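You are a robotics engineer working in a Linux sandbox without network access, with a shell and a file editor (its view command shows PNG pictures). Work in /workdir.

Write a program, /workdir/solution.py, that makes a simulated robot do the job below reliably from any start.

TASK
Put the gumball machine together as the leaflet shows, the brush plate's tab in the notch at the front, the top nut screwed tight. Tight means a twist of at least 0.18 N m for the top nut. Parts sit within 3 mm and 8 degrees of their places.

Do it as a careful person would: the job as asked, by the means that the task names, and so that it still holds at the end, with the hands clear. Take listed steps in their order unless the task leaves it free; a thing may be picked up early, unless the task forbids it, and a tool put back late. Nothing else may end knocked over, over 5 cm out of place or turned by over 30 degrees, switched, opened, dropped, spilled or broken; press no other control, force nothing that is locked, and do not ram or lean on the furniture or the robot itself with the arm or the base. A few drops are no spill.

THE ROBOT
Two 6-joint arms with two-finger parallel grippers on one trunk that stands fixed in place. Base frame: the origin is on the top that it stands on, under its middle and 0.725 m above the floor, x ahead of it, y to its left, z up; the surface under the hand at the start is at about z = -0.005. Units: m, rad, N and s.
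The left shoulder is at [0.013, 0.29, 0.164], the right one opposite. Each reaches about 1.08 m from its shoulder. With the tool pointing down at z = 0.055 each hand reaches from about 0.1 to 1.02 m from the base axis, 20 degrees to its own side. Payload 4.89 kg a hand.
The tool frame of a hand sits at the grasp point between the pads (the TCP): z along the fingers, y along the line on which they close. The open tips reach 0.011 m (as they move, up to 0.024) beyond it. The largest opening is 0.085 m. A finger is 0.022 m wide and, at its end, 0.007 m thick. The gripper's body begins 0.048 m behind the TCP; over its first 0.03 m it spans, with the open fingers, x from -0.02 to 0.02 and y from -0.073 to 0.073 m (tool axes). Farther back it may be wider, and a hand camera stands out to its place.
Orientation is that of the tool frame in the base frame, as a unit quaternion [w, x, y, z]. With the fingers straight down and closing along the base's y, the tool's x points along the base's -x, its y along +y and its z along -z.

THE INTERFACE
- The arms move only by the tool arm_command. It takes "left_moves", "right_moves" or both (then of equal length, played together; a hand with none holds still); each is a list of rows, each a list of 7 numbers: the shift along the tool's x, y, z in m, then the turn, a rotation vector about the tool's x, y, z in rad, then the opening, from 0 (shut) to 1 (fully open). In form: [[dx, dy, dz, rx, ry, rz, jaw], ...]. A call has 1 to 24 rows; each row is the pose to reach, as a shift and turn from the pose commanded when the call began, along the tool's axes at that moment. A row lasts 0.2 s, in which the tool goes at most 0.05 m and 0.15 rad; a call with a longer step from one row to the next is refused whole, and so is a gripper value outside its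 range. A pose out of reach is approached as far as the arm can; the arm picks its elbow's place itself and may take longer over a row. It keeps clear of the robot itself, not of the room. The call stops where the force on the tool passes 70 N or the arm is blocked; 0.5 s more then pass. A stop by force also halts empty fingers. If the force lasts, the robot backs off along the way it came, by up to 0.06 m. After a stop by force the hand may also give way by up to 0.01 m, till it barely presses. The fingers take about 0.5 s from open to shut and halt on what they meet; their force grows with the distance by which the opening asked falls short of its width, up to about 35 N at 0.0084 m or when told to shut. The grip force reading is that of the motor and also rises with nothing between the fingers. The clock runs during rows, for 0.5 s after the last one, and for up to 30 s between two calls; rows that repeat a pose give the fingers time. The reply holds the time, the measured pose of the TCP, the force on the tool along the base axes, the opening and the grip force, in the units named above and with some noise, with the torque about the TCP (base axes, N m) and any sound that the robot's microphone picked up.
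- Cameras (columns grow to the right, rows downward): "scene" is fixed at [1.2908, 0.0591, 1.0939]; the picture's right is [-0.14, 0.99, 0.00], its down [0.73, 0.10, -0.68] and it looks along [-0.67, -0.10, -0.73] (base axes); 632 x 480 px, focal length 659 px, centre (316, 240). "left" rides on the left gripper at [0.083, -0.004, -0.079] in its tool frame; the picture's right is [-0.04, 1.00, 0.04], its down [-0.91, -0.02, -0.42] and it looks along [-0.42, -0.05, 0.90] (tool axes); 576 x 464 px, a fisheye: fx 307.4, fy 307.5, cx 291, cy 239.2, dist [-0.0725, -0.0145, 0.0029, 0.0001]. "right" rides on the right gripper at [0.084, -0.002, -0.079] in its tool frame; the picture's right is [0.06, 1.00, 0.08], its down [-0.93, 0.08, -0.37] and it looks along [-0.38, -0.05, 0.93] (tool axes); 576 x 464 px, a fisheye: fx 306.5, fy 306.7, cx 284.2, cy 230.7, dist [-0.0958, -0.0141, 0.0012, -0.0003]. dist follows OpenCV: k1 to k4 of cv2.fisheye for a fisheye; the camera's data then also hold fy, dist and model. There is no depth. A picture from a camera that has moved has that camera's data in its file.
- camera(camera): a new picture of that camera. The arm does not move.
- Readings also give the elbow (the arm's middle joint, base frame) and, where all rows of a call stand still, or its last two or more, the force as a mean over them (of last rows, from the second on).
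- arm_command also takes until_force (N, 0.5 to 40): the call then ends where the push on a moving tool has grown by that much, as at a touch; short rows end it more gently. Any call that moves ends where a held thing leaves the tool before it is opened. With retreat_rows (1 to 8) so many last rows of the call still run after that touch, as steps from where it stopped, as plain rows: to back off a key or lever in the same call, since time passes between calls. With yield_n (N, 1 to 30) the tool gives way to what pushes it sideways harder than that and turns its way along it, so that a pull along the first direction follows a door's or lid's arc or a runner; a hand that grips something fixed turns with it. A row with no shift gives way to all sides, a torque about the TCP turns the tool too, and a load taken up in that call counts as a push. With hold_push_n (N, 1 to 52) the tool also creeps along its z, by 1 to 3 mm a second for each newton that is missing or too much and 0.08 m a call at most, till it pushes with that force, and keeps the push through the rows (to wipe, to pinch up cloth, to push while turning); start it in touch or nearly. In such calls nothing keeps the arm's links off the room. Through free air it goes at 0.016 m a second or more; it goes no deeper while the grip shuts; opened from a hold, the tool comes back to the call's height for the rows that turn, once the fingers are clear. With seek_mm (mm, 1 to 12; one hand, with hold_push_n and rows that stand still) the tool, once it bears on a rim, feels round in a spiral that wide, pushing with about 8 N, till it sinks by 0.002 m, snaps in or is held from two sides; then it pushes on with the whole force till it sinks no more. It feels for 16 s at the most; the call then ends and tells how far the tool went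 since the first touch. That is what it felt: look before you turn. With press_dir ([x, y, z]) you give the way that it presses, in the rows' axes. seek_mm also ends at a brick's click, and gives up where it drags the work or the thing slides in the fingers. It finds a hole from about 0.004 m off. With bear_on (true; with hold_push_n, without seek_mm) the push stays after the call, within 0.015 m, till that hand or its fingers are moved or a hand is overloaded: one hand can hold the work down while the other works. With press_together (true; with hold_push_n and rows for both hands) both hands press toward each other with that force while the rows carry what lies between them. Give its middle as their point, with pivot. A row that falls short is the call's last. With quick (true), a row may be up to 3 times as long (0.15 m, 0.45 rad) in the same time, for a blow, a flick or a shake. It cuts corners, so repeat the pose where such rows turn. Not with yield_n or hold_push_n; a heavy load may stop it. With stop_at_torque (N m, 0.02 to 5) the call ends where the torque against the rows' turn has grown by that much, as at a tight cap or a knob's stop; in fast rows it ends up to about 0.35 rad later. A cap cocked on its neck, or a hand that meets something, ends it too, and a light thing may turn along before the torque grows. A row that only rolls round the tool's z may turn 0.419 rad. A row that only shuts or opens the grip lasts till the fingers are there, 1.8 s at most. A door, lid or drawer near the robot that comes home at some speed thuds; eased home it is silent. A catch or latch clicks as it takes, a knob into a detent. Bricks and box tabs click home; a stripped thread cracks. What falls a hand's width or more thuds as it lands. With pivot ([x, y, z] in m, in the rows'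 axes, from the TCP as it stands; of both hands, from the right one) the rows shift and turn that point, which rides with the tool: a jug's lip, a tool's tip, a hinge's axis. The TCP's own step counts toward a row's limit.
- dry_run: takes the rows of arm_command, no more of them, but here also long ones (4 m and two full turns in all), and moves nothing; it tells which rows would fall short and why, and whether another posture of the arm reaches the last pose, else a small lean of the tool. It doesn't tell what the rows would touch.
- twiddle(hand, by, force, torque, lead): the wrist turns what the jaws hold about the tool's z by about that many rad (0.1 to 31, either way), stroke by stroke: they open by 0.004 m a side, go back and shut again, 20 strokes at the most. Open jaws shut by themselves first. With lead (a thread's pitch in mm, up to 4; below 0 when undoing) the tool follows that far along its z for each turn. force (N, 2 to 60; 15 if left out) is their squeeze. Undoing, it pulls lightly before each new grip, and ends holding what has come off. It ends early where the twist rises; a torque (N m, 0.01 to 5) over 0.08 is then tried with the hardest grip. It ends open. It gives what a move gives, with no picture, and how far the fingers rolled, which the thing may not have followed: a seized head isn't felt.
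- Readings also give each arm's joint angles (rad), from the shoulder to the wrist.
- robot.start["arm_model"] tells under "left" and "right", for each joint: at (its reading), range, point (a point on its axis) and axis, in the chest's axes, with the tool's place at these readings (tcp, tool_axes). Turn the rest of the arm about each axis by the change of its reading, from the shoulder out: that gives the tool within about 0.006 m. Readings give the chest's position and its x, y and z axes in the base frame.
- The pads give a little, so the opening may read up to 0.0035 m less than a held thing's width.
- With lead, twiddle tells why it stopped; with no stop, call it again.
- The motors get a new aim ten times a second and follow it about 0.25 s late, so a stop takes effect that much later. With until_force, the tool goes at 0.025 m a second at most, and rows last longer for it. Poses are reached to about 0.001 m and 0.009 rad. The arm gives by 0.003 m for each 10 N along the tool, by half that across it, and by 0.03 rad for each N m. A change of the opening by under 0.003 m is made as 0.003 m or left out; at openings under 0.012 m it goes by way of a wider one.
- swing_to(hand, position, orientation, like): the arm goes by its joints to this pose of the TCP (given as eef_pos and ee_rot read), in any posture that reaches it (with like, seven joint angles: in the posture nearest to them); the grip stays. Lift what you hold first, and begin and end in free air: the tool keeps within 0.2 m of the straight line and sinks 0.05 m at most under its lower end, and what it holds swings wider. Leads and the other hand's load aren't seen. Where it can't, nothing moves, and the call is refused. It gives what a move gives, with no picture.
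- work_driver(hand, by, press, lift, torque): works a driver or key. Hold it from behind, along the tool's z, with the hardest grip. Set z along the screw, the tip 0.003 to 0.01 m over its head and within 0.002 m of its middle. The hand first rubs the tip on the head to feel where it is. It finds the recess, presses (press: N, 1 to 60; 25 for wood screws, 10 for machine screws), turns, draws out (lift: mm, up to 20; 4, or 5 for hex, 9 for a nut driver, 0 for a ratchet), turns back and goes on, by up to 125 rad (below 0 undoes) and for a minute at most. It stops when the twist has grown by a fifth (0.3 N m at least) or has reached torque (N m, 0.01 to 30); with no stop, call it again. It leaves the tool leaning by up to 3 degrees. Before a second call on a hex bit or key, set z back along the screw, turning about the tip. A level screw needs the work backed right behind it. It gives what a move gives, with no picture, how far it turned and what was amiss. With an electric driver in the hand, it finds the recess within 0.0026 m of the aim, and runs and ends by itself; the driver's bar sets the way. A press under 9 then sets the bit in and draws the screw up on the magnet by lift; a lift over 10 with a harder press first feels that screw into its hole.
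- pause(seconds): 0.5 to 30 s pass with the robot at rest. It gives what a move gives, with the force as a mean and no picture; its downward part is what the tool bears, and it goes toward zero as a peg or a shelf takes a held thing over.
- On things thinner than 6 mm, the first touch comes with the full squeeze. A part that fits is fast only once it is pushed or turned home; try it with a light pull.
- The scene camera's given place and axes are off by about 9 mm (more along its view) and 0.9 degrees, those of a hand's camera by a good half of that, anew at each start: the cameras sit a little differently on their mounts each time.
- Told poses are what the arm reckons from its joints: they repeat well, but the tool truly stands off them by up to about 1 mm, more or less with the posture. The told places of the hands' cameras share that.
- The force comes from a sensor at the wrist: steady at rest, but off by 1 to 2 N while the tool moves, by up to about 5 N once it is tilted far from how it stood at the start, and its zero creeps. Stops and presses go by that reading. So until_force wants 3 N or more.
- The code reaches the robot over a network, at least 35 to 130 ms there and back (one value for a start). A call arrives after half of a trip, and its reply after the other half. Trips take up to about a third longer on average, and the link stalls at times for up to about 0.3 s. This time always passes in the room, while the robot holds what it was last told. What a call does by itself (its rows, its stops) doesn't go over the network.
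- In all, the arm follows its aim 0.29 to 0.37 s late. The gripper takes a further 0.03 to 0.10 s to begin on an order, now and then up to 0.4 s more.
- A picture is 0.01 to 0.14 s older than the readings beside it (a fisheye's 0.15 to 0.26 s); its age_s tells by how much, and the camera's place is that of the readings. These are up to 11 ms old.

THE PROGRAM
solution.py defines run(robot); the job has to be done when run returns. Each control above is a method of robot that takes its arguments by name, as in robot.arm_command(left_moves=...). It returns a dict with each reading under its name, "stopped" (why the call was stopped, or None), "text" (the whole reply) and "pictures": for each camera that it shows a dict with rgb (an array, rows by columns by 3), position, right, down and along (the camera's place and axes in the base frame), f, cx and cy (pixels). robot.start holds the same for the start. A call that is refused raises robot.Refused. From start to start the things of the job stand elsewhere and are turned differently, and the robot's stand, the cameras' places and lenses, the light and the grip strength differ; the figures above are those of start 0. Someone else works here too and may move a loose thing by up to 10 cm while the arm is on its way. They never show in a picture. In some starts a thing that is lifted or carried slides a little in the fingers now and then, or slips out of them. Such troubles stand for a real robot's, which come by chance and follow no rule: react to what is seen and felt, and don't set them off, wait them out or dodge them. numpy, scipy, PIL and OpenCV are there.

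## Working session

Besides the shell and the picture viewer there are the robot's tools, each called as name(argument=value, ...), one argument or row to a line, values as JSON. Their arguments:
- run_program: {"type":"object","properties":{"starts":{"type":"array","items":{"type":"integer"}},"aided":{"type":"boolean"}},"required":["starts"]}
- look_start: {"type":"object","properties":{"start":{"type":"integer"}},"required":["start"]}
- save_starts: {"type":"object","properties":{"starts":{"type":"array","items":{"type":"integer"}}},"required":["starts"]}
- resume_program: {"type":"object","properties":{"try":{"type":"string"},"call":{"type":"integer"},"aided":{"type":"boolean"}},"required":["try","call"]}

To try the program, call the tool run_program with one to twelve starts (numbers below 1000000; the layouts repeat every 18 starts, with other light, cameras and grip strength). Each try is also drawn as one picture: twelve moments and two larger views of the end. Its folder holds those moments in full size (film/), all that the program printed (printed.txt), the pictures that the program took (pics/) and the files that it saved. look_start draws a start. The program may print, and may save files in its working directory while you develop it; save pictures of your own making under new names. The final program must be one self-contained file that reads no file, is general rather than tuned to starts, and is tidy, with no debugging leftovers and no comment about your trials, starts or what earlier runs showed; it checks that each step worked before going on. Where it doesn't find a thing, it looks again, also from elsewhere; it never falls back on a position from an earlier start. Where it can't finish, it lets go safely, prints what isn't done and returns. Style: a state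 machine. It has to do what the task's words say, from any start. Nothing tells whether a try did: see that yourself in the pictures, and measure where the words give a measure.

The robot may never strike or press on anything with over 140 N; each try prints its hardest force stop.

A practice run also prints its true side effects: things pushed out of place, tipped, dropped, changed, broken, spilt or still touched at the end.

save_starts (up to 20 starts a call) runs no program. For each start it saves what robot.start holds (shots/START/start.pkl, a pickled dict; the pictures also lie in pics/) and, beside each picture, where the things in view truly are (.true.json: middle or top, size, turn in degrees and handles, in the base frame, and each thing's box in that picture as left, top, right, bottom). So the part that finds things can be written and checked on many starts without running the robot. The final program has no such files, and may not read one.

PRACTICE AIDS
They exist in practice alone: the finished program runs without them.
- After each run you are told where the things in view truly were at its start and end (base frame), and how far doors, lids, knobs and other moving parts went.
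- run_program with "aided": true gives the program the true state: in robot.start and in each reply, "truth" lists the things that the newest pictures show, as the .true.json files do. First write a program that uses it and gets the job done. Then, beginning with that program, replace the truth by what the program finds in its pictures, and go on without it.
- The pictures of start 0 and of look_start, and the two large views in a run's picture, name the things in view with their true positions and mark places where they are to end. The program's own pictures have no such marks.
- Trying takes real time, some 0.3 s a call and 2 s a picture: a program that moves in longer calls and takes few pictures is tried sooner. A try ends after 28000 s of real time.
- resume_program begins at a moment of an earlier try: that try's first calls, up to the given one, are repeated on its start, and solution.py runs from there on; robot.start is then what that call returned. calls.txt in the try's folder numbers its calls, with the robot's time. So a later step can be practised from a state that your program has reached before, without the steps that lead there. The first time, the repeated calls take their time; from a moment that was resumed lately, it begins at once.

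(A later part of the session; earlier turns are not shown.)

```bash
cd /workdir && wc -l src/*.py && cat src/h_grips.py
```

```text
   103 src/a_head.py
   298 src/b_plan.py
   133 src/c_hand.py
   289 src/d_view.py
   358 src/e_parts.py
   214 src/f_find.py
   274 src/g_bench.py
   252 src/h_grips.py
   570 src/i_job.py
  2491 total


# ---------------------------------------------------------------------------------------------
# How each part is held, and where it goes (mm at scale 1)
# ---------------------------------------------------------------------------------------------

@dataclass
class Step:
    part: Part
    holds: tuple        # each a lean of the hand (degrees) and how far the pads' lower corner passes the axis
    width: float        # of what the pads close on
    aside: float        # of the grip from the part's axis: rings are taken by their wall
    low: float          # height of the pads' lower corner on the part
    entry: float = 0    # height on the machine at which the part's foot meets its guide
    stop: float = 0     # height down to which the hand can bring it
    seat: float = 0     # height at which it ends
    push: float = 4     # N, with which it is slid down its guide
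    slack: float = 0    # so far above its stop it is safe in its guide, and may be let go
    depth: float = 0    # how far the pads may pass its axis (of a ring, its wall) when it lies on its side
    spare: float = 16   # by so much the fingers open wider than width
    slant: float = 0    # degrees by which its upper face is turned over before it is let go


FROM_ABOVE = (0, -11)
TABLE_HOLDS = ((15, -8), FROM_ABOVE, (27, -5), (36, -2), (48, 0))
RIGHTING_LEANS = (45, -45, 52, -38, 58, -32)
BACK_OFF = 0.06         # m, by which the fingers draw out from under a part that leans on them
ROD_TOP, OVER_ROD, COLLAR_RADIUS, COLLAR_TOP, OVER_COLLAR = 227, 252, 45.1, 93.5, 107
STEPS = [
    Step(WHEEL, ((56, 6), (50, 0)), 14, 0, 12.3, ROD_TOP, 70.3, 70.3, push=7, slack=12),
    Step(PLATE, ((56, 5), (50, 0)), 24, 0, 5.5, ROD_TOP, 82, 82, slack=5),
    Step(SLEEVE, ((31, -3), (45, 6)), 14.3, 0, 54, ROD_TOP, 98, 98, push=7, slack=14, depth=6.5),
    Step(GASKET, ((56, 2), (42, 0), (34, -2)), 8.2, 50.3, 2, COLLAR_TOP, 91, 70.5),
    Step(GLOBE, ((42, -1), FROM_ABOVE), 4, 48.3, 104, COLLAR_TOP, 77.7, 77.7, slack=11, depth=15.5),
    Step(LID, ((50, 4), (35, -1), FROM_ABOVE), 23.8, 0, 20, ROD_TOP, 186, 186, push=7, slack=5),
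    Step(NUT, (FROM_ABOVE,), 24, 0, 4, ROD_TOP, 222, 216.7, depth=10.5)]

# Parts that lie upside down or hang askew are pinched by a wall; low counts from their upper face, and
# with aside below zero the wall is that at their back.
PINCHES = {
    UPTURNED_WHEEL: Step(WHEEL, ((-47, 0),), 5.6, 38.5, -5, spare=7, slant=113),
    UPTURNED_PLATE: Step(PLATE, ((-47, 0),), 6.3, -10.3, -7, spare=8, slant=113),
    UPTURNED_LID: Step(LID, ((-47, 0),), 3.4, 43.2, -6, spare=10, slant=115),
    HANGING_GASKET: Step(GASKET, (FROM_ABOVE, (25, -5), (-25, -5), (45, 0), (-45, 0)), 8.2, 50.3, -6)}


@dataclass
class Grip:
    """A way to carry a step's part.

    side tells on which side of a ring's axis the hand is; tip is how far the part leans where it is picked up.
    """
    hand: Hand
    step: Step
    hold: tuple
    side: int
    pick_yaw: float = 0.0
    place_yaw: float = 0.0
    tip: float = 0.0
    room: float = 0.0

    @property
    def lean(self):
        return self.hold[0] * DEG

    @property
    def way_out(self):
        return unit(0.7 * UP - tool_axes(self.pick_yaw, self.tip)[:, 2]) if self.step.aside else UP

    def stance(self, foot, yaw, scale, tip=0.0):
        """The stances that hold the part with its foot there; foot, yaw and tip broadcast."""
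        sense, step = -1 if self.lean < 0 else 1, self.step
        corner = (-sense * PAD_HALF_WIDTH, -self.side * step.aside * scale * MM, pad_tip(step.width * scale * MM))
        place = foot + tool_axes(yaw, tip) @ (sense * self.hold[1] * MM, 0, -step.low * scale * MM)
        return self.hand.arm.stance(place - tool_axes(yaw, self.lean + tip) @ corner, yaw, self.lean + tip)

    def clearance(self, bench, close_to, stances, trim=0.0):
        """The least room along the first axis of the stances; the gripper's balls are ample, and may be trimmed."""
        space = bench.space(self.hand, close_to, other=False)
        space.in_tool = self.hand.shape(self.step.width * MM + 0.014)
        space.in_tool[4:, 3] -= trim
        return space.clearance(stances).min(0)


def room_at(bench, grip, foot, yaws):
    """For each yaw, the least clearance of a grip at a place of the part's foot and over it; and those stances."""
    close_to, above = [grip.step.part], foot + HOVER * UP
    if bench.on_machine(foot):
        close_to, above = close_to + [BASE], bench.things[BASE].point(OVER_ROD + 15)
    stances = grip.stance(np.array([foot, above])[:, None], yaws, bench.scale)
    return grip.clearance(bench, close_to, stances), stances


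def awkwardness(part, yaws):
    """What speaks against a grip from these sides of a part.

    A part on its side is best taken across its axis. Between its hub's twelve flats the brush plate rolls in
    the fingers, and in line with the hand its straight edges are hidden.
    """
    if part.tip % 180:
        skew = np.abs(np.sin(yaws))
        return np.where(skew * part.height < 41, 2 * skew, np.inf)
    return (part is PLATE) * (np.abs(np.sin(6 * yaws)) + 0.9 * (np.abs(np.cos(yaws) + 0.1) > 0.85))


def best_grip(bench, step, source, spot=None, failed=()):
    """The best grip with which one hand takes the part from a pose to its seat, or to a spot on the table."""
    target = shifted(bench.things[BASE].pose, step.stop * bench.scale * MM * UP) if spot is None else spot
    holds = step.holds if spot is None or bench.on_machine(source[:3, 3]) else TABLE_HOLDS
    yaws, turns = yaw_of(source) + all_round(48), all_round(48)
    if step.part.period:
        turns = yaw_of(target) - yaw_of(source) + np.arange(0, 360, step.part.period) * DEG
    best, best_worth = None, -np.inf
    for hand, hold, side in itertools.product(bench.hands, holds, (1, -1) if step.aside else (0,)):
        grip = Grip(hand, step, hold, side)
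        pick_room, picks = room_at(bench, grip, source[:3, 3], yaws)
        place_room, places = room_at(bench, grip, target[:3, 3], yaws + turns[0])
        ends = (np.arange(48)[:, None] + np.rint((turns - turns[0]) / (yaws[1] - yaws[0])).astype(int)) % 48
        room = np.minimum(pick_room[:, None], place_room[ends])
        pick_turn, place_turn = picks[0, :, TURN, None], places[0, ends, TURN]
        worth = (np.minimum(room, 0.035) + 4 * np.minimum(room, 0.01) + 0.1 * np.minimum(place_room[ends], 0.06)
                 - (0.012 if spot is None else 0.001) * holds.index(hold)
                 - 0.001 * (3 * np.abs(pick_turn - place_turn) + 0.5 * pick_turn ** 2 + place_turn ** 2)
                 - 0.025 * awkwardness(step.part, all_round(48)[:, None])
                 - 0.03 * np.maximum(1 - hand.arm.joints(places[1])[0][ends, 2], 0) - 1.0 * (room < 0.001)
                 - 0.015 * sum(np.exp(-4 * wrap(yaws[:, None] - old.pick_yaw) ** 2)
                               + np.exp(-4 * wrap(yaws[:, None] + turns - old.place_yaw) ** 2)
                               for old in failed if old.hand is hand))
        pick, turn = np.unravel_index(np.argmax(worth), worth.shape)
        if room[pick, turn] >= 0.001 and worth[pick, turn] > best_worth:
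            best = replace(grip, pick_yaw=yaws[pick], place_yaw=yaws[pick] + turns[turn], room=room[pick, turn])
            best_worth = worth[pick, turn]
    return best


def plan_carry(bench, step, failed):
    """A grip unlike those that failed, and the spot where the part is first set down for a better grip (or None)."""
    source = bench.things[step.part].pose
    direct = None if bench.on_machine(source[:3, 3]) else best_grip(bench, step, source, failed=failed)
    plans = [(direct.room + 0.003 - 0.003 * len(failed), direct, None)] if direct else []
    if not direct or plans[0][0] < 0.01:
        in_place = best_grip(bench, step, source, source)
        turns = {0: [0], 120: [0, 40, -40], 360: [0, 70, -70, 140, -140]}[step.part.period] if in_place else []
        for place, turn in itertools.product(itertools.islice(bench.free_spots(step.part), 24), turns):
            spot = upright(place, yaw_of(source) + turn * DEG)
            second = best_grip(bench, step, spot)
            better = second and second.room > (0.01 if direct else 0.001)
            first = better and best_grip(bench, step, source, spot, failed)
            if first:
                plans.append((min(first.room, second.room - 0.006), first, spot))
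                if plans[-1][0] > min(0.01, in_place.room - 0.002):
                    break
    if not plans:
        raise Trouble(f"no hand can take the {step.part.name} to the machine")
    return max(plans, key=lambda plan: plan[0])[1:]


def righting_grip(bench, step, thing, spots, failed=()):
    """The best grip on a part that has fallen over, with the spot on which it can stand that part up; or None.

    Either neck of the globe may come up. A nut that stands on its head is turned onto any side first.
    """
    half, plans = step.part.middle_height * bench.scale * MM, []
    tops = {LYING_GLOBE: np.outer((1, -1), thing.pose[:3, 2]),
            UPTURNED_NUT: heading(all_round(12))}.get(thing.part, [thing.pose[:3, 2]])
    for hand, lean, side in itertools.product(bench.hands, RIGHTING_LEANS, (1, -1) if step.aside else (0,)):
        grip = Grip(hand, step, (lean, step.depth - 2 * PAD_HALF_WIDTH / MM * np.cos(lean * DEG)), side)
        places = grip.stance(spots[:, None], all_round(24), bench.scale)
        place_room = grip.clearance(bench, [step.part], [places, raised(places, HOVER)])
        for top in tops:
            yaw, tip = azimuth(-np.sign(lean) * top), -np.sign(lean) * np.arccos(top[2])
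            grip = replace(grip, pick_yaw=yaw, tip=tip)
            ways = np.array([0 * UP, LOW * UP, HOVER * grip.way_out])
            picks = grip.stance(thing.middle - half * top + ways, yaw, bench.scale, tip)
            room = np.minimum(grip.clearance(bench, [step.part], picks), place_room)
            worth = (np.minimum(room, 0.025) + 4 * np.minimum(room, 0.005) + 0.2 * np.minimum(place_room, 0.04)
                     - 0.0005 * np.arange(len(spots))[:, None] - 0.001 * RIGHTING_LEANS.index(lean)
                     - 0.001 * (abs(picks[0, TURN]) + 4 * np.abs(places[..., TURN] - picks[0, TURN])) - 1.0 * (room < 0)
                     - sum(0.015 + 0.004 * ((old.hold, old.side) == (grip.hold, side))
                           for old in failed if old.hand is hand and old.tip))
            spot, turn = np.unravel_index(np.argmax(worth), worth.shape)
            if room[spot, turn] > 0 and -48 < lean + tip / DEG < 60:
                plans.append((worth[spot, turn], replace(grip, place_yaw=all_round(24)[turn], room=room[spot, turn]),
                              upright(spots[spot])))
    return max(plans, key=lambda plan: plan[0])[1:] if plans else None


def plan_righting(bench, step, failed):
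    """A grip that stands a fallen part up, or first takes it as it lies to where there is room; and the spot."""
    thing = bench.things[step.part]
    source = upright((*thing.middle[:2], bench.table), azimuth(thing.pose[:3, 2]))
    spots = np.array([*itertools.islice(bench.free_spots(step.part), 24), source[:3, 3]])
    plans = [righting_grip(bench, step, thing, spots, failed)]
    lift = replace(step, part=thing.part, low=1.5)
    if not step.aside and not (plans[0] and plans[0][0].room > 0.005) and best_grip(bench, lift, source, source):
        for place, turn in itertools.product(spots, (0, 60, -60, 120, -120, 180)):
            yaw = yaw_of(source) + turn * DEG
            second = righting_grip(bench, step, resting(thing.part, place, yaw, bench.scale), place[None])
            first = second and second[0].room > 0.008 and best_grip(bench, lift, source, upright(place, yaw), failed)
            if first:
                plans.append((first, upright(place, yaw)))
                break
    if not any(plans):
        raise Trouble(f"no hand can stand the {step.part.name} up")
    return max(filter(None, plans), key=lambda plan: plan[0].room)


def plan_pinch(bench, thing, failed):
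    """A grip on the wall of a part that lies upside down or askew; the stances in which it takes and leaves it."""
    step, plans, mm = PINCHES[thing.part], [], bench.scale * MM
    normal = thing.pose[:3, 2] * np.sign(thing.pose[2, 2])
    face, slant = thing.middle + step.part.middle_height * mm * normal, step.slant * DEG
    spots = np.array([*itertools.islice(bench.free_spots(step.part), 24)]).reshape(-1, 1, 3)
    spots += max(step.part.radius * np.sin(slant), 8) * mm * UP
    for hand, hold, side in itertools.product(bench.hands, step.holds, (1, -1)):
        grip = Grip(hand, step, hold, side)
        places, exits = (grip.stance(spots + back * heading(all_round(24)), all_round(24), bench.scale, slant)
                         for back in (0, BACK_OFF * np.sin(slant)))
        place_room = grip.clearance(bench, [step.part], [places, raised(places, HOVER), exits, raised(exits, 0.15)])
        for out in heading(all_round(360 // (step.part.period or 15))) @ thing.pose[:3, :3].T:
            yaw = azimuth(side * out) - np.pi / 2
            grip = replace(grip, pick_yaw=yaw, tip=np.arctan2(normal @ heading(yaw), normal[2]))
            foot = face + step.aside * mm * (out - heading(azimuth(out)))
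            picks = grip.stance(foot + np.outer((0, 0.02, HOVER), grip.way_out), yaw, bench.scale, grip.tip)
            room = np.minimum(grip.clearance(bench, [step.part], picks, trim=0.008), place_room)
            worth = (np.minimum(room, 0.02) + 0.2 * np.minimum(place_room, 0.04) - 1.0 * (room < 0)
                     - 0.0005 * np.arange(len(spots))[:, None] - 0.08 * out[2] ** 2
                     - 0.003 * np.abs(places[..., TURN] - picks[0, TURN])
                     - 0.01 * sum(np.exp(-4 * wrap(yaw - old.pick_yaw) ** 2) for old in failed if old.hand is hand))
            if np.any(room > 0) and -52 < picks[0, LEAN] / DEG < 60:
                plans.append((worth.max(), grip, picks, places.reshape(-1, 5)[np.argmax(worth)]))
    if not plans:
        raise Trouble(f"no hand can pinch the {step.part.name}")
    return max(plans, key=lambda plan: plan[0])[1:]


def plan_press(bench):
    """A hand, and the stances that take its shut fingers half way round the collar, just above it."""
    base, lean, way = bench.things[BASE], -14 * DEG, np.linspace(-1, 1, 24)
    sides, plans = all_round(24)[:, None] + way * np.pi / 2, []
    for hand, skew in itertools.product(bench.hands, np.array([0, 20, 40]) * DEG):
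        yaws, gaps = sides - skew * way, 0.0025 + 0.007 * np.abs(np.sin(skew * way))[:, None]
        tips = base.point(OVER_COLLAR) - (COLLAR_RADIUS * bench.scale * MM + gaps) * heading(sides)
        arcs = hand.arm.stance(tips - tool_axes(yaws, lean) @ (-PAD_HALF_WIDTH, 0, PAD_TIP), yaws, lean)
        space = bench.space(hand, [BASE], other=False)
        space.in_tool = hand.shape(0)
        room = space.clearance([raised(arcs, rise) for rise in (-0.033, 0.16)]).min((0, 2))
        plans += [(min(room[at], 0.025) - 0.01 * skew - 0.004 * length((arc[0] - hand.stance()) * STANCE_METRES),
                   hand, arc) for at in np.flatnonzero(room > 0) for arc in (arcs[at], arcs[at, ::-1])]
    if not plans:
        raise Trouble("no room to press the gasket")
    return max(plans, key=lambda plan: plan[0])[1:]
```

```bash
cd /workdir && sed -n 1,420p src/i_job.py
```

```text
# ---------------------------------------------------------------------------------------------
# The job
# ---------------------------------------------------------------------------------------------

class State(Enum):
    SURVEY = auto()     # find the base, the parts and the leaflets
    CHOOSE = auto()     # choose a hand and a grip for the next part
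    SIGHT = auto()      # see just where the machine stands
    APPROACH = auto()   # go over the part and look at it again
    GRASP = auto()
    STAND_UP = auto()   # turn a part upright that had fallen over
    PINCH = auto()      # lift a part that lies upside down or hangs askew
    TOPPLE = auto()     # let it sink onto the table, right side up
    SET_DOWN = auto()   # put it on the table, to take it anew
    CARRY = auto()      # bring it over the rod
    AIM = auto()        # look at the part in the hand, and line it up with the rod
    LOWER = auto()      # feel the way down to its seat
    RELEASE = auto()
    PRESS = auto()      # push the gasket home
    SCREW = auto()      # start the nut on its thread
    TIGHTEN = auto()
    INSPECT = auto()    # see that the part sits in its place
    NEXT = auto()       # go on to the next part
    RETRY = auto()      # lift the part off the machine, to aim anew
    RECOVER = auto()    # get the hand free after a step that failed
    SEEK = auto()       # find a part that was lost
    FINISH = auto()
    DONE = auto()


TOUCH = 4               # N; a touch that the force sensor tells from its noise
MOST_SETBACKS = 10      # for each part
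MOST_ATTEMPTS = 20      # to take a part
THREAD_PITCH = 1.0      # mm
TORQUES = (0.28, 0.28, 0.28, 0.28, 0.25, 0.22, 0.22, 0.2, 0.19, 0.19)   # N m; weak fingers slip at the higher ones


def twist_reached(stopped, asked):
    """The torque that a twiddle came to, by why it stopped."""
    told = re.search(r"at about ([0-9.]+) N m", stopped)
    return float(told[1]) if told else asked * ("torque asked" in stopped)


class Job:
    """Each state is the method of that name; it returns the next state, or raises Trouble."""

    def __init__(self, robot):
        self.bench = Bench(robot)
        self.state, self.attempts, self.setbacks = State.SURVEY, 0, 0
        self.grip, self.failed = None, []   # the grip in use; those that came to nothing on this part
        self.spot = None                    # where the part is to be set down; None: it goes on the machine
        self.way_back = None                # the spot and the yaw at which it was taken off the table
        self.topple_at = None               # the stance in which a pinched part touches the table
        self.lost_at = None
        self.felt_seat = False              # whether the hand has felt the part reach its seat
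        self.fit_error = np.eye(4)          # of a free fit to the part in the hand

    def run(self):
        while self.state is not State.DONE:
            self.state = self.act()

    def act(self):
        try:
            return getattr(self, self.state.name.lower())()
        except (Trouble, ArithmeticError, LookupError, ValueError, cv2.error) as trouble:
            print(f"{self.state.name}: {trouble}")
            self.setbacks += 3 if self.state is State.SEEK else 1
            if self.setbacks > MOST_SETBACKS + 2 or self.grip is None:
                return State.FINISH
            self.failed.append(self.grip)
            return State.RETRY if self.state in (State.LOWER, State.SCREW) and self.setbacks % 2 else State.RECOVER

    @property
    def step(self):
        return STEPS[len(self.bench.built)]

    @property
    def part(self):
        return self.step.part

    @property
    def hand(self):
        return self.grip.hand

    @property
    def base(self):
        return self.bench.things[BASE]

    def look(self):
        return self.bench.look(self.hand, close=True)

    def metres(self, size):
        return size * self.bench.scale * MM

    def height(self):
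        """Where the held part's foot is on the machine."""
        return (self.hand.carried().position[2] - self.base.position[2]) / self.metres(1)

    def over_part(self, height):
        grip, middle = self.grip, self.bench.things[self.part].middle
        foot = middle + self.metres(grip.step.part.middle_height) * tool_axes(grip.pick_yaw, grip.tip)[:, 2]
        return grip.stance(foot + height * grip.way_out, grip.pick_yaw, self.bench.scale, grip.tip)

    def holding_at(self, height):
        """The tool's pose that holds the part upright over its goal, with its foot at this height."""
        goal, held = self.base.pose if self.spot is None else self.spot, self.hand.load.pose
        tool = frame(axes=tool_axes(self.grip.place_yaw, self.grip.lean))
        tool = turned(tool, tilt_of(tool @ held) * unit(np.cross((tool @ held)[:3, 2], UP)), np.zeros(3))
        if self.part.period:
            likenesses = 360 / self.part.period
            tool = turned(tool, wrap(likenesses * (yaw_of(goal) - yaw_of(tool @ held))) / likenesses * UP, np.zeros(3))
        return shifted(tool, goal[:3, 3] + self.metres(height) * UP - (tool @ held)[:3, 3])

    def rise(self, **options):
        """Go straight up: off the table, or off the machine till all is over its rod; whether it was stopped."""
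        hand = self.hand
        lowest = hand.carried().position if hand.load else apply(hand.pose(), (-PAD_HALF_WIDTH, 0, PAD_TIP))
        at_machine = length((lowest - self.base.position)[:2]) < 0.08
        way = self.bench.table + (self.metres(OVER_ROD) if at_machine else LOW if hand.load else 0.15) - lowest[2]
        return way > 0.002 and hand.move(shifted(hand.pose(), way * UP), rest=1, **options)

    def go_over_rod(self):
        above = self.grip.stance(self.base.point(OVER_ROD + 15), self.grip.place_yaw, self.bench.scale)
        self.bench.make_way(self.hand, [above])
        self.bench.travel(self.hand, above)

    # The part in the hand

    def free_fit(self, thing, view, pinch):
        """The held part, fitted with all the freedom that it has between the pads."""
        ahead, across, along = self.hand.pose()[:3, :3].T
        turns = [0.05 * across, 0.02 * np.cross(across, UP), 0.1 * bool(self.part.period) * UP]
        for reach in (0.005, 0):
            thing = thing.fitted([view], may_move([0.005 * ahead, 0.0001 * across, 0.005 * along], turns), reach, pinch)
        return thing

    def grip_point(self):
        """The point at which the pads hold the part."""
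        aside = self.grip.side * self.metres(self.step.aside) * self.hand.pose()[:3, 1]
        return self.hand.carried().point(self.step.low + 5) + aside

    def best_turned(self, thing, view):
        spins = np.arange(-21, 22, 3) * DEG if self.part.period else [0]
        guesses = [replace(thing, pose=thing.pose @ upright((0, 0, 0), spin)) for spin in spins]
        return guesses[np.argmax([guess.evidence(view) for guess in guesses] - 0.3 * np.abs(spins))]

    def check_hold(self):
        """See whether the part has slid in the fingers; the view that was taken for it."""
        hand, view, pinch = self.hand, self.look(), self.grip_point()
        was, across = hand.carried(), hand.pose()[:3, 1]
        guesses = [replace(was, pose=shifted(turned(was.pose, sag * DEG * across, pinch), -slide * UP))
                   for slide in (0, 0.005, 0.011) for sag in (0, -8, 8)]
        slid = max((self.free_fit(self.best_turned(guess, view), view, pinch) for guess in guesses),
                   key=lambda thing: thing.agreement - 0.5 * tilt_of(inverse(was.pose) @ thing.pose))
        # One view tells the depth poorly, and the tilt of a flat part too: these change only on clear evidence.
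        turns = [0.01 * bool(self.part.period) * UP]
        if self.part in (SLEEVE, GLOBE):
            turns = [0.01 * across, 0.01 * np.cross(across, UP)]
        freedom = may_move([0.0003 * across, 0.001 * np.cross(across, UP)], turns)
        thing, rolled = (guess.fitted([view], freedom, 0.001, pinch) for guess in (was, self.best_turned(was, view)))
        if rolled.evidence(view) > thing.evidence(view) + 0.06:
            thing = rolled
        least = {GLOBE: 0.2, NUT: 0.3}.get(self.part, 0.35)
        if slid.agreement > max(least + 0.1, thing.agreement + 0.2):
            thing = replace(slid, pose=slid.pose @ self.fit_error).fitted([view], freedom, 0.001, pinch)
        elif thing.agreement < least:
            raise Trouble(f"the {self.part.name} does not show in the fingers")
        hand.load = replace(thing, pose=inverse(hand.pose()) @ thing.pose)
        return view

    # From the table to the machine

    def survey(self):
        self.bench.survey()
        return State.CHOOSE

    def choose(self):
        self.attempts += 1
        if self.attempts > MOST_ATTEMPTS:
            return State.FINISH
        if self.bench.things[self.part].part in PINCHES:
            return State.PINCH
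        plan = plan_righting if self.bench.things[self.part].part.tip else plan_carry
        self.grip, self.spot = plan(self.bench, self.step, self.failed)
        self.bench.handled.add(self.part)
        self.felt_seat = False
        return State.SIGHT if self.spot is None else State.APPROACH

    def approach(self):
        bench, hand, part = self.bench, self.hand, self.part
        goal = self.base.point(OVER_ROD) if self.spot is None else self.spot[:3, 3]
        bench.make_way(hand, [self.over_part(HOVER), self.over_part(0),
                              self.grip.stance(goal, self.grip.place_yaw, bench.scale)])
        hand.opening = MAX_OPENING
        if bench.on_machine(bench.things[part].position):
            bench.travel(hand, self.over_part((self.base.point(OVER_ROD) - bench.things[part].position)[2]))
            return State.GRASP
        for height in (HOVER, 0.035):
            bench.travel(hand, self.over_part(height), [part])
            view, was = self.look(), bench.things[part]
            thing = was.fitted([view], on_the_level(was.part), 0.007)
            vague = was.part in (LYING_GLOBE, LYING_NUT, LEANING_NUT)   # one view can't better what two have told
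            if thing.agreement < (0.3 if vague else 0.45) or length(thing.middle - was.middle) > 0.008:
                print(f"the {part.name} is not where it was")
                bench.track_down(part, [view], np.append(was.middle[:2], bench.table))
                return State.CHOOSE
            if vague:
                break
            bench.things[part] = thing
            if bench.space(hand, [part]).clearance(self.over_part(0.035)) < 0.003:
                break
        return State.GRASP

    def take(self, stance, skew):
        """Bring the fingers round the part and shut them; held askew, it may be wider by skew."""
        hand, part, width = self.hand, self.part, self.metres(self.grip.step.width)
        hand.grip(width + skew + self.grip.step.spare * MM)
        goal = hand.arm.pose(stance)
        hand.move(shifted(goal, 0.025 * self.grip.way_out))
        if hand.feel(goal[:3, 3] - hand.pose()[:3, 3], TOUCH):
            if length((hand.pose() - goal)[:3, 3]) > 0.003:
                raise Trouble(f"the fingers met something on their way to the {part.name}")
            hand.move(shifted(hand.pose(), 0.002 * self.grip.way_out))
        if not -0.0035 < hand.grip(0) - width < skew + 0.003 or hand.shut():
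            raise Trouble(f"the fingers did not close on the {part.name}")
        thing = self.bench.things.pop(part)
        hand.load = replace(thing, pose=inverse(hand.pose()) @ thing.pose)

    def grasp(self):
        bench, hand, part, thing = self.bench, self.hand, self.part, self.bench.things[self.part]
        self.take(self.over_part(0), 0.006 * bool(self.grip.step.part.tip))
        if thing.part.tip:
            return State.STAND_UP
        view = self.look()
        if part is GLOBE:       # the pads tilt it as they shut
            thing = self.free_fit(thing, view, self.grip_point())
        else:
            thing = thing.fitted([view], on_the_level(part, growth=0.02 * (part is GASKET)), 0.005)
        hand.load = replace(thing, pose=inverse(hand.pose()) @ thing.pose)
        self.fit_error = inverse(self.free_fit(thing, view, self.grip_point()).pose) @ thing.pose
        if not bench.on_machine(thing.position):
            self.way_back = thing.pose, self.grip.pick_yaw
        hand.move(shifted(hand.pose(), 0.015 * UP), 0.04)
        self.rise()
        taken = hand.carried()
        self.check_hold()
        if length(hand.carried().middle - taken.middle) > 0.005:
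            raise Trouble(f"the {part.name} has slid in the fingers")
        return State.CARRY if self.spot is None else State.SET_DOWN

    def stand_up(self):
        hand, grip = self.hand, self.grip
        turn, middle = -grip.tip * hand.pose()[:3, 1], hand.carried().middle
        grip.tip, self.way_back = 0.0, (self.spot, grip.place_yaw)
        foot = middle - self.metres(grip.step.part.middle_height) * UP
        hand.load = Thing(grip.step.part, inverse(turned(hand.pose(), turn, middle)) @ frame(foot), self.bench.scale)
        hand.move(shifted(hand.pose(), (self.bench.table + LOW - foot[2]) * UP), 0.05)
        poses = [turned(hand.pose(), share * turn, hand.carried().middle) for share in np.linspace(0, 1, 24)]
        if turn.any() and self.bench.space(hand).clearance([*map(hand.arm.stance_of, poses)]).min() > 0.003:
            hand.play(poses)
        return State.SET_DOWN

    def let_go(self):
        self.hand.load = None
        self.hand.move(shifted(self.hand.pose(), 0.0005 * UP))
        self.hand.grip(self.metres(self.grip.step.width) + 0.75 * self.grip.step.spare * MM)

    def pinch(self):
        self.grip, picks, self.topple_at = plan_pinch(self.bench, self.bench.things[self.part], self.failed)
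        self.bench.make_way(self.hand, [picks[-1], picks[0], self.topple_at])
        self.hand.grip(0.02)
        self.bench.travel(self.hand, picks[-1], [self.part])
        self.take(picks[0], 0.001)
        self.rise()
        return State.TOPPLE

    def topple(self):
        hand = self.hand
        self.bench.travel(hand, raised(self.topple_at, 0.05))
        hand.feel(-0.08 * UP, TOUCH)
        self.lost_at = np.append(hand.carried().middle[:2], self.bench.table)
        self.let_go()
        if self.grip.step.slant:
            hand.feel(-BACK_OFF * unit(hand.pose()[:3, 2] + 0.2 * UP), 8)
        self.rise()
        hand.grip(MAX_OPENING)
        return State.SEEK

    def set_down(self):
        self.bench.carry(self.hand, self.holding_at(LOW / self.metres(1)), 0)
        with contextlib.suppress(Trouble):
            self.check_hold()
        self.hand.move(self.holding_at(30), rest=1)
        if not self.hand.feel(-self.metres(55) * UP, TOUCH):
            raise Trouble(f"the {self.part.name} met no table")
        thing = self.hand.carried()
        self.lost_at = np.append(thing.position[:2], self.bench.table)
        self.bench.things[self.part] = replace(thing, pose=upright(self.lost_at, yaw_of(thing.pose)))
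        self.let_go()
        self.rise()
        return State.SEEK if self.setbacks else State.CHOOSE

    def carry(self):
        self.bench.carry(self.hand, self.holding_at(OVER_ROD), self.metres(BASE.radius + self.part.radius + 30))
        return State.AIM

    # Onto the machine

    def seated(self, step):
        """A step's part as it is to sit on the machine."""
        looks = replace(GASKET, column=(COLLAR_RADIUS, COLLAR_TOP - step.seat)) if step.part is GASKET else step.part
        return Thing(looks, shifted(self.base.pose, self.metres(step.seat) * UP), self.bench.scale)

    def past_load(self, view):
        return view.without(self.hand.carried().solids()) if self.hand.load else view

    def look_past(self, view, guide):
        """Two views of the guide past the held part, with the hand turned as it is for this view."""
        bench, hand, above = self.bench, self.hand, self.hand.pose()
        shifts = np.concatenate([reach * heading(all_round(18)) for reach in (0.03, 0.06, 0.09, 0.12)])
        stances = np.array([hand.arm.stance_of(shifted(above, shift)) for shift in shifts])
        room = bench.space(hand).clearance(np.linspace(hand.stance(), stances, 6))
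        view = self.past_load(view)
        sight = [replace(guide, pose=shifted(guide.pose, -shift)).outline(view)[3] for shift in shifts]
        sight = np.where(room.min(0) > min(0.015, room[0, 0] - 0.001), sight, 0)
        worth = np.outer(sight, sight) * np.clip(length(shifts - shifts[:, None]), 0.01, 0.15)
        views = []
        for chosen in np.unravel_index(np.argmax(worth), worth.shape) if worth.any() else ():
            hand.follow([hand.stance(), stances[chosen]])
            views.append(self.past_load(self.look()))
        return views

    def guide(self):
        """What shows best where the machine stands."""
        return self.seated(STEPS[PARTS.index(LID)]) if LID in self.bench.built else self.base

    def follow_machine(self, views, reach=0.006):
        """Take the machine's place from these views; whether they allow that it is there."""
        guide = self.guide()
        seen = guide.fitted(views, on_the_level(guide.part, 0.001), reach)
        if seen.agreement < 0.4:
            return not seen.seen
        self.base.pose = seen.pose @ inverse(guide.pose) @ self.base.pose
        self.base.pose[2, 3] = self.bench.table
        return True

    def sight(self):
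        """The hand is turned as it will be with the part, so that its camera errs alike on part and machine."""
        if not self.hand.load:
            self.go_over_rod()
        if not self.follow_machine(self.look_past(self.look(), self.guide())):
            raise Trouble("the machine is not where it was")
        return State.AIM if self.hand.load else State.APPROACH

    def aim(self):
        guide = self.guide()
        guide = guide.fitted([self.past_load(self.check_hold())], on_the_level(guide.part), 0)
        if guide.seen and guide.agreement < 0.4:
            raise Trouble("the machine is not where it was")
        self.rise()
        self.hand.move(self.holding_at(OVER_ROD), rest=1)
        self.check_hold()
        return State.LOWER

    def taps(self):
        """Poses just above the place where the part has met something, from which it may go past that."""
        pose, axis = shifted(self.hand.pose(), 0.002 * UP), self.hand.carried().position
        pitch = 0.0005 if self.part is WHEEL else 0.0008
        return ([turned(pose, turn * DEG * UP, axis) for turn in ((0, 2, -2, 4, -4) if self.part is PLATE else [0])]
                + [shifted(pose, pitch * ring * out) for ring in (1, 2, 3) for out in heading(all_round(5 * ring))])

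    def lower(self):
        hand, step = self.hand, self.step
        while self.height() > step.entry + 9:
            if hand.move(self.holding_at(max(self.height() - 100, step.entry + 6)), 0.025, until_force=6):
                raise Trouble(f"the {self.part.name} met something above its guide")
        self.check_hold()
        line = self.holding_at(step.entry + 4)
        hand.move(line, rest=1)
        deepest, last_touch, taps = np.inf, np.inf, []
        for _ in range(90):
            stroke = self.metres(np.clip(self.height() - step.stop + 6, 6, 45))
            touched = hand.feel((line - hand.pose())[:3, 3] * (1, 1, 0) - stroke * UP, step.push)
            height = self.height()
            if height < step.seat - 4.5:
                raise Trouble(f"the {self.part.name} met nothing at its seat")
            if not touched:
                continue
            went_on = height < deepest - 2
            if height < step.stop + (5 if self.part is NUT and went_on and taps else 2.3):
                self.felt_seat = height < last_touch - 2.5
                return State.SCREW if self.part is NUT else State.RELEASE
            if went_on:
                deepest, taps = height, self.taps()
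            if len(taps) <= 25 and height < step.stop + step.slack:
                return State.RELEASE
            if not taps:
                break
            line, last_touch = taps.pop(0), height
            hand.move(line, rest=1)
        raise Trouble(f"the {self.part.name} does not go down to its seat")

    def release(self):
        self.let_go()
        self.rise()
        return State.PRESS if self.part is GASKET else State.INSPECT

    def press(self):
        """Walk the gasket down the collar with the shut fingers, on two opposite sides by turns, till it is flat."""
        hand, stances = plan_press(self.bench)
        self.grip.hand, poses, tops = hand, [hand.arm.pose(stance) for stance in stances], [OVER_COLLAR, 98]
        hand.grip(0)
        self.bench.make_way(hand, [raised(stances[0], 0.16), *stances[::5]])
        self.bench.travel(hand, raised(stances[0], 0.16))
        hand.move(poses[0], rest=1)
        for force in np.minimum(np.arange(14, 50, 3), 32).tolist():
            hand.feel(self.metres(tops[-1] - force / 1.7 - OVER_COLLAR) * UP, force)
            tops.append(OVER_COLLAR + (hand.pose()[2, 3] - poses[0][2, 3]) / self.metres(1))
```

```bash
cd /workdir && sed -n 420,575p src/i_job.py
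```

```text
            tops.append(OVER_COLLAR + (hand.pose()[2, 3] - poses[0][2, 3]) / self.metres(1))
            hand.move(poses[0])
            self.felt_seat = max(tops[-6:]) + np.ptp(tops[-6:]) / 2 < self.step.seat + 13
            if self.felt_seat:
                break
            hand.play(poses + poses[-1:])
            poses.reverse()
        self.rise()
        return State.INSPECT

    def screw(self):
        hand, axis, stroke = self.hand, self.hand.carried().position, 2.5
        for angle in (max(stroke - 2.9 - hand.stance()[TURN], 0.3), -stroke):
            hand.play([turned(hand.pose(), share * angle * UP, axis) for share in np.linspace(0.05, 1, 20)],
                      hold_push_n=4)
        before = self.height()
        hand.feel(0.006 * UP, 7)
        if self.height() > before + 1.5:
            raise Trouble("the top nut did not catch its thread")
        self.let_go()
        return State.TIGHTEN

    def tighten(self):
        hand, rolled, tight = self.hand, 0.0, 0
        if length((hand.pose()[:3, 3] - self.base.position)[:2]) > 0.005 or abs(hand.stance()[LEAN]) > 0.1:
            self.go_over_rod()
        for torque in TORQUES:
            foot = max(self.step.stop - THREAD_PITCH * rolled / (2 * np.pi), self.step.seat)
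            yaw = azimuth(hand.pose()[:3, 1]) - np.pi / 2
            hand.move(frame(self.base.point(foot + 7) + PAD_TIP * UP, tool_axes(yaw, 0)))
            reply = self.bench.link.call("twiddle", hand=hand.side, by=15, torque=torque, lead=THREAD_PITCH)
            hand.opening = float(hand.read("width"))
            rolled += reply["fingers rolled"]
            tight = tight + 1 if twist_reached(reply["stopped"] or "", torque) >= min(torque, 0.22) else 0
            if tight == 2:
                hand.move(shifted(hand.pose(), 0.04 * UP))
                return State.INSPECT
        raise Trouble("the top nut does not come tight")

    def find_on_machine(self, views):
        """The part as it lies on its seat, or has stuck above that."""
        seated, step = self.seated(self.step), self.step
        heights = np.arange(0, {GASKET: 25, GLOBE: 18}.get(self.part, 12), 3.5)
        yaws = {WHEEL: range(0, 120, 6), PLATE: range(-20, 21, 5)}.get(self.part, [0])
        guesses = [replace(seated, pose=seated.pose @ upright(self.metres(height) * UP, yaw * DEG))
                   for height in heights for yaw in yaws]
        turns = 0.05 * np.diag([self.part not in (GLOBE, NUT)] * 2 + [bool(self.part.period)])
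        freedom = may_move(0.005 * np.eye(3), turns)
        fits = [thing.fitted(views, freedom, 0.01 if step.aside else 0.003).fitted(views, freedom, 0)
                for thing in (seated, likeliest(guesses, views, 0.002))]
        return max(fits, key=lambda thing: thing.agreement)

    def sits(self, thing):
        """Whether a part was seen to be in its place, with no side of it standing proud."""
        seated, likenesses = self.seated(self.step), 360 / (self.part.period or 1)
        offset, error = thing.middle - seated.middle, inverse(seated.pose) @ thing.pose
        proud = offset[2] + self.metres(self.part.radius) * tilt_of(error)
        return (thing.agreement > 0.35 and length(offset[:2]) < 0.006 and proud < (0.009 if self.felt_seat else 0.0055)
                and abs(wrap(likenesses * yaw_of(error))) < likenesses * 7 * DEG)

    def inspect(self):
        self.hand.grip(MAX_OPENING)
        views = [self.look()]
        views += self.look_past(views[0], self.seated(self.step))
        self.follow_machine([view.without(self.seated(self.step).solids()) for view in views])
        if not self.sits(self.find_on_machine(views)):
            raise Trouble(f"the {self.part.name} does not show in its place")
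        return State.NEXT

    def next(self):
        self.bench.things.pop(self.part, None)
        self.bench.built.append(self.part)
        self.attempts, self.setbacks, self.failed = 0, 0, []
        return State.CHOOSE if len(self.bench.built) < len(STEPS) else State.FINISH

    # When a step has failed

    def put_down(self):
        """Lower the load onto whatever is under it."""
        with contextlib.suppress(Trouble):
            self.hand.feel((self.bench.table - 0.005 - self.hand.carried().position[2]) * UP, TOUCH)

    def bare_spot(self):
        """A spot with room to set the load down, and the hand's yaw there."""
        thing, turns = self.hand.carried(), wrap(all_round(24))
        yaws = azimuth(self.hand.pose()[:3, 1]) - np.pi / 2 + turns
        places = [*itertools.islice(self.bench.free_spots(self.part, thing), self.setbacks % 4, 60, 4)]
        worth = np.minimum([room_at(self.bench, self.grip, place, yaws)[0] for place in places], 0.04)
        place, turn = np.unravel_index(np.argmax(worth - 0.004 * np.abs(turns)), worth.shape)
        return upright(places[place], yaw_of(thing.pose) + turns[turn]), yaws[turn]

    def retry(self):
        if not self.hand.load or self.hand.shut() or self.rise(until_force=10):
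            return State.RECOVER
        return State.SIGHT

    def recover(self):
        hand = self.hand
        if hand.load and hand.load.part in PINCHES:
            self.put_down()
        if hand.load and not hand.shut() and not self.rise(until_force=10):
            self.spot, yaw = self.way_back or self.bare_spot()
            self.grip, self.way_back = replace(self.grip, place_yaw=yaw), None
            return State.SET_DOWN
        last_seen = hand.carried() if hand.load else self.bench.things.get(self.part, self.base)
        self.lost_at = np.append(last_seen.middle[:2], self.bench.table)
        if hand.opening < MAX_OPENING:
            self.let_go()
            with contextlib.suppress(Trouble):
                hand.move(shifted(hand.pose(), 0.03 * self.grip.way_out))
                self.rise()
            hand.grip(MAX_OPENING)
        return State.SEEK

    def seek(self):
        if self.setbacks > MOST_SETBACKS:
            return State.FINISH
        bench, part = self.bench, self.part
        views = bench.look_twice(self.base.point(self.step.seat + part.middle_height), 0.29)
        if not self.follow_machine(views, 0.012) and self.find_on_machine(views).agreement < 0.45:
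            views = bench.measure_base()
        if not bench.find(part, views) and length(self.lost_at - self.base.position) < 0.2:
            thing = self.find_on_machine(views)
            if thing.agreement > 0.45:
                offset = apply(inverse(self.base.sized), thing.position) / MM
                if part in (GASKET, NUT) and length(offset[:2]) < 4 and offset[2] < self.step.stop + 1.5:
                    bench.things.pop(part, None)
                    return State.PRESS if part is GASKET else State.TIGHTEN
                bench.things[part] = thing
                return State.NEXT if self.sits(thing) else State.CHOOSE
            if part is GASKET and (thing := hanging_gasket(views, self.base.position, bench.scale)).agreement > 0.3:
                bench.things[part] = thing
                return State.CHOOSE
        bench.track_down(part, views, self.lost_at)
        return State.CHOOSE

    def finish(self):
        for hand in self.bench.hands:
            with contextlib.suppress(Trouble):
                if hand.load:
                    self.put_down()
                    self.let_go()
                    self.rise()
                self.bench.draw_in(hand)
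        missing = [part.name for part in PARTS if part not in self.bench.built]
        print("not fitted: " + ", ".join(missing) if missing else "the gumball machine is put together")
        return State.DONE


def run(robot):
    Job(robot).run()
```

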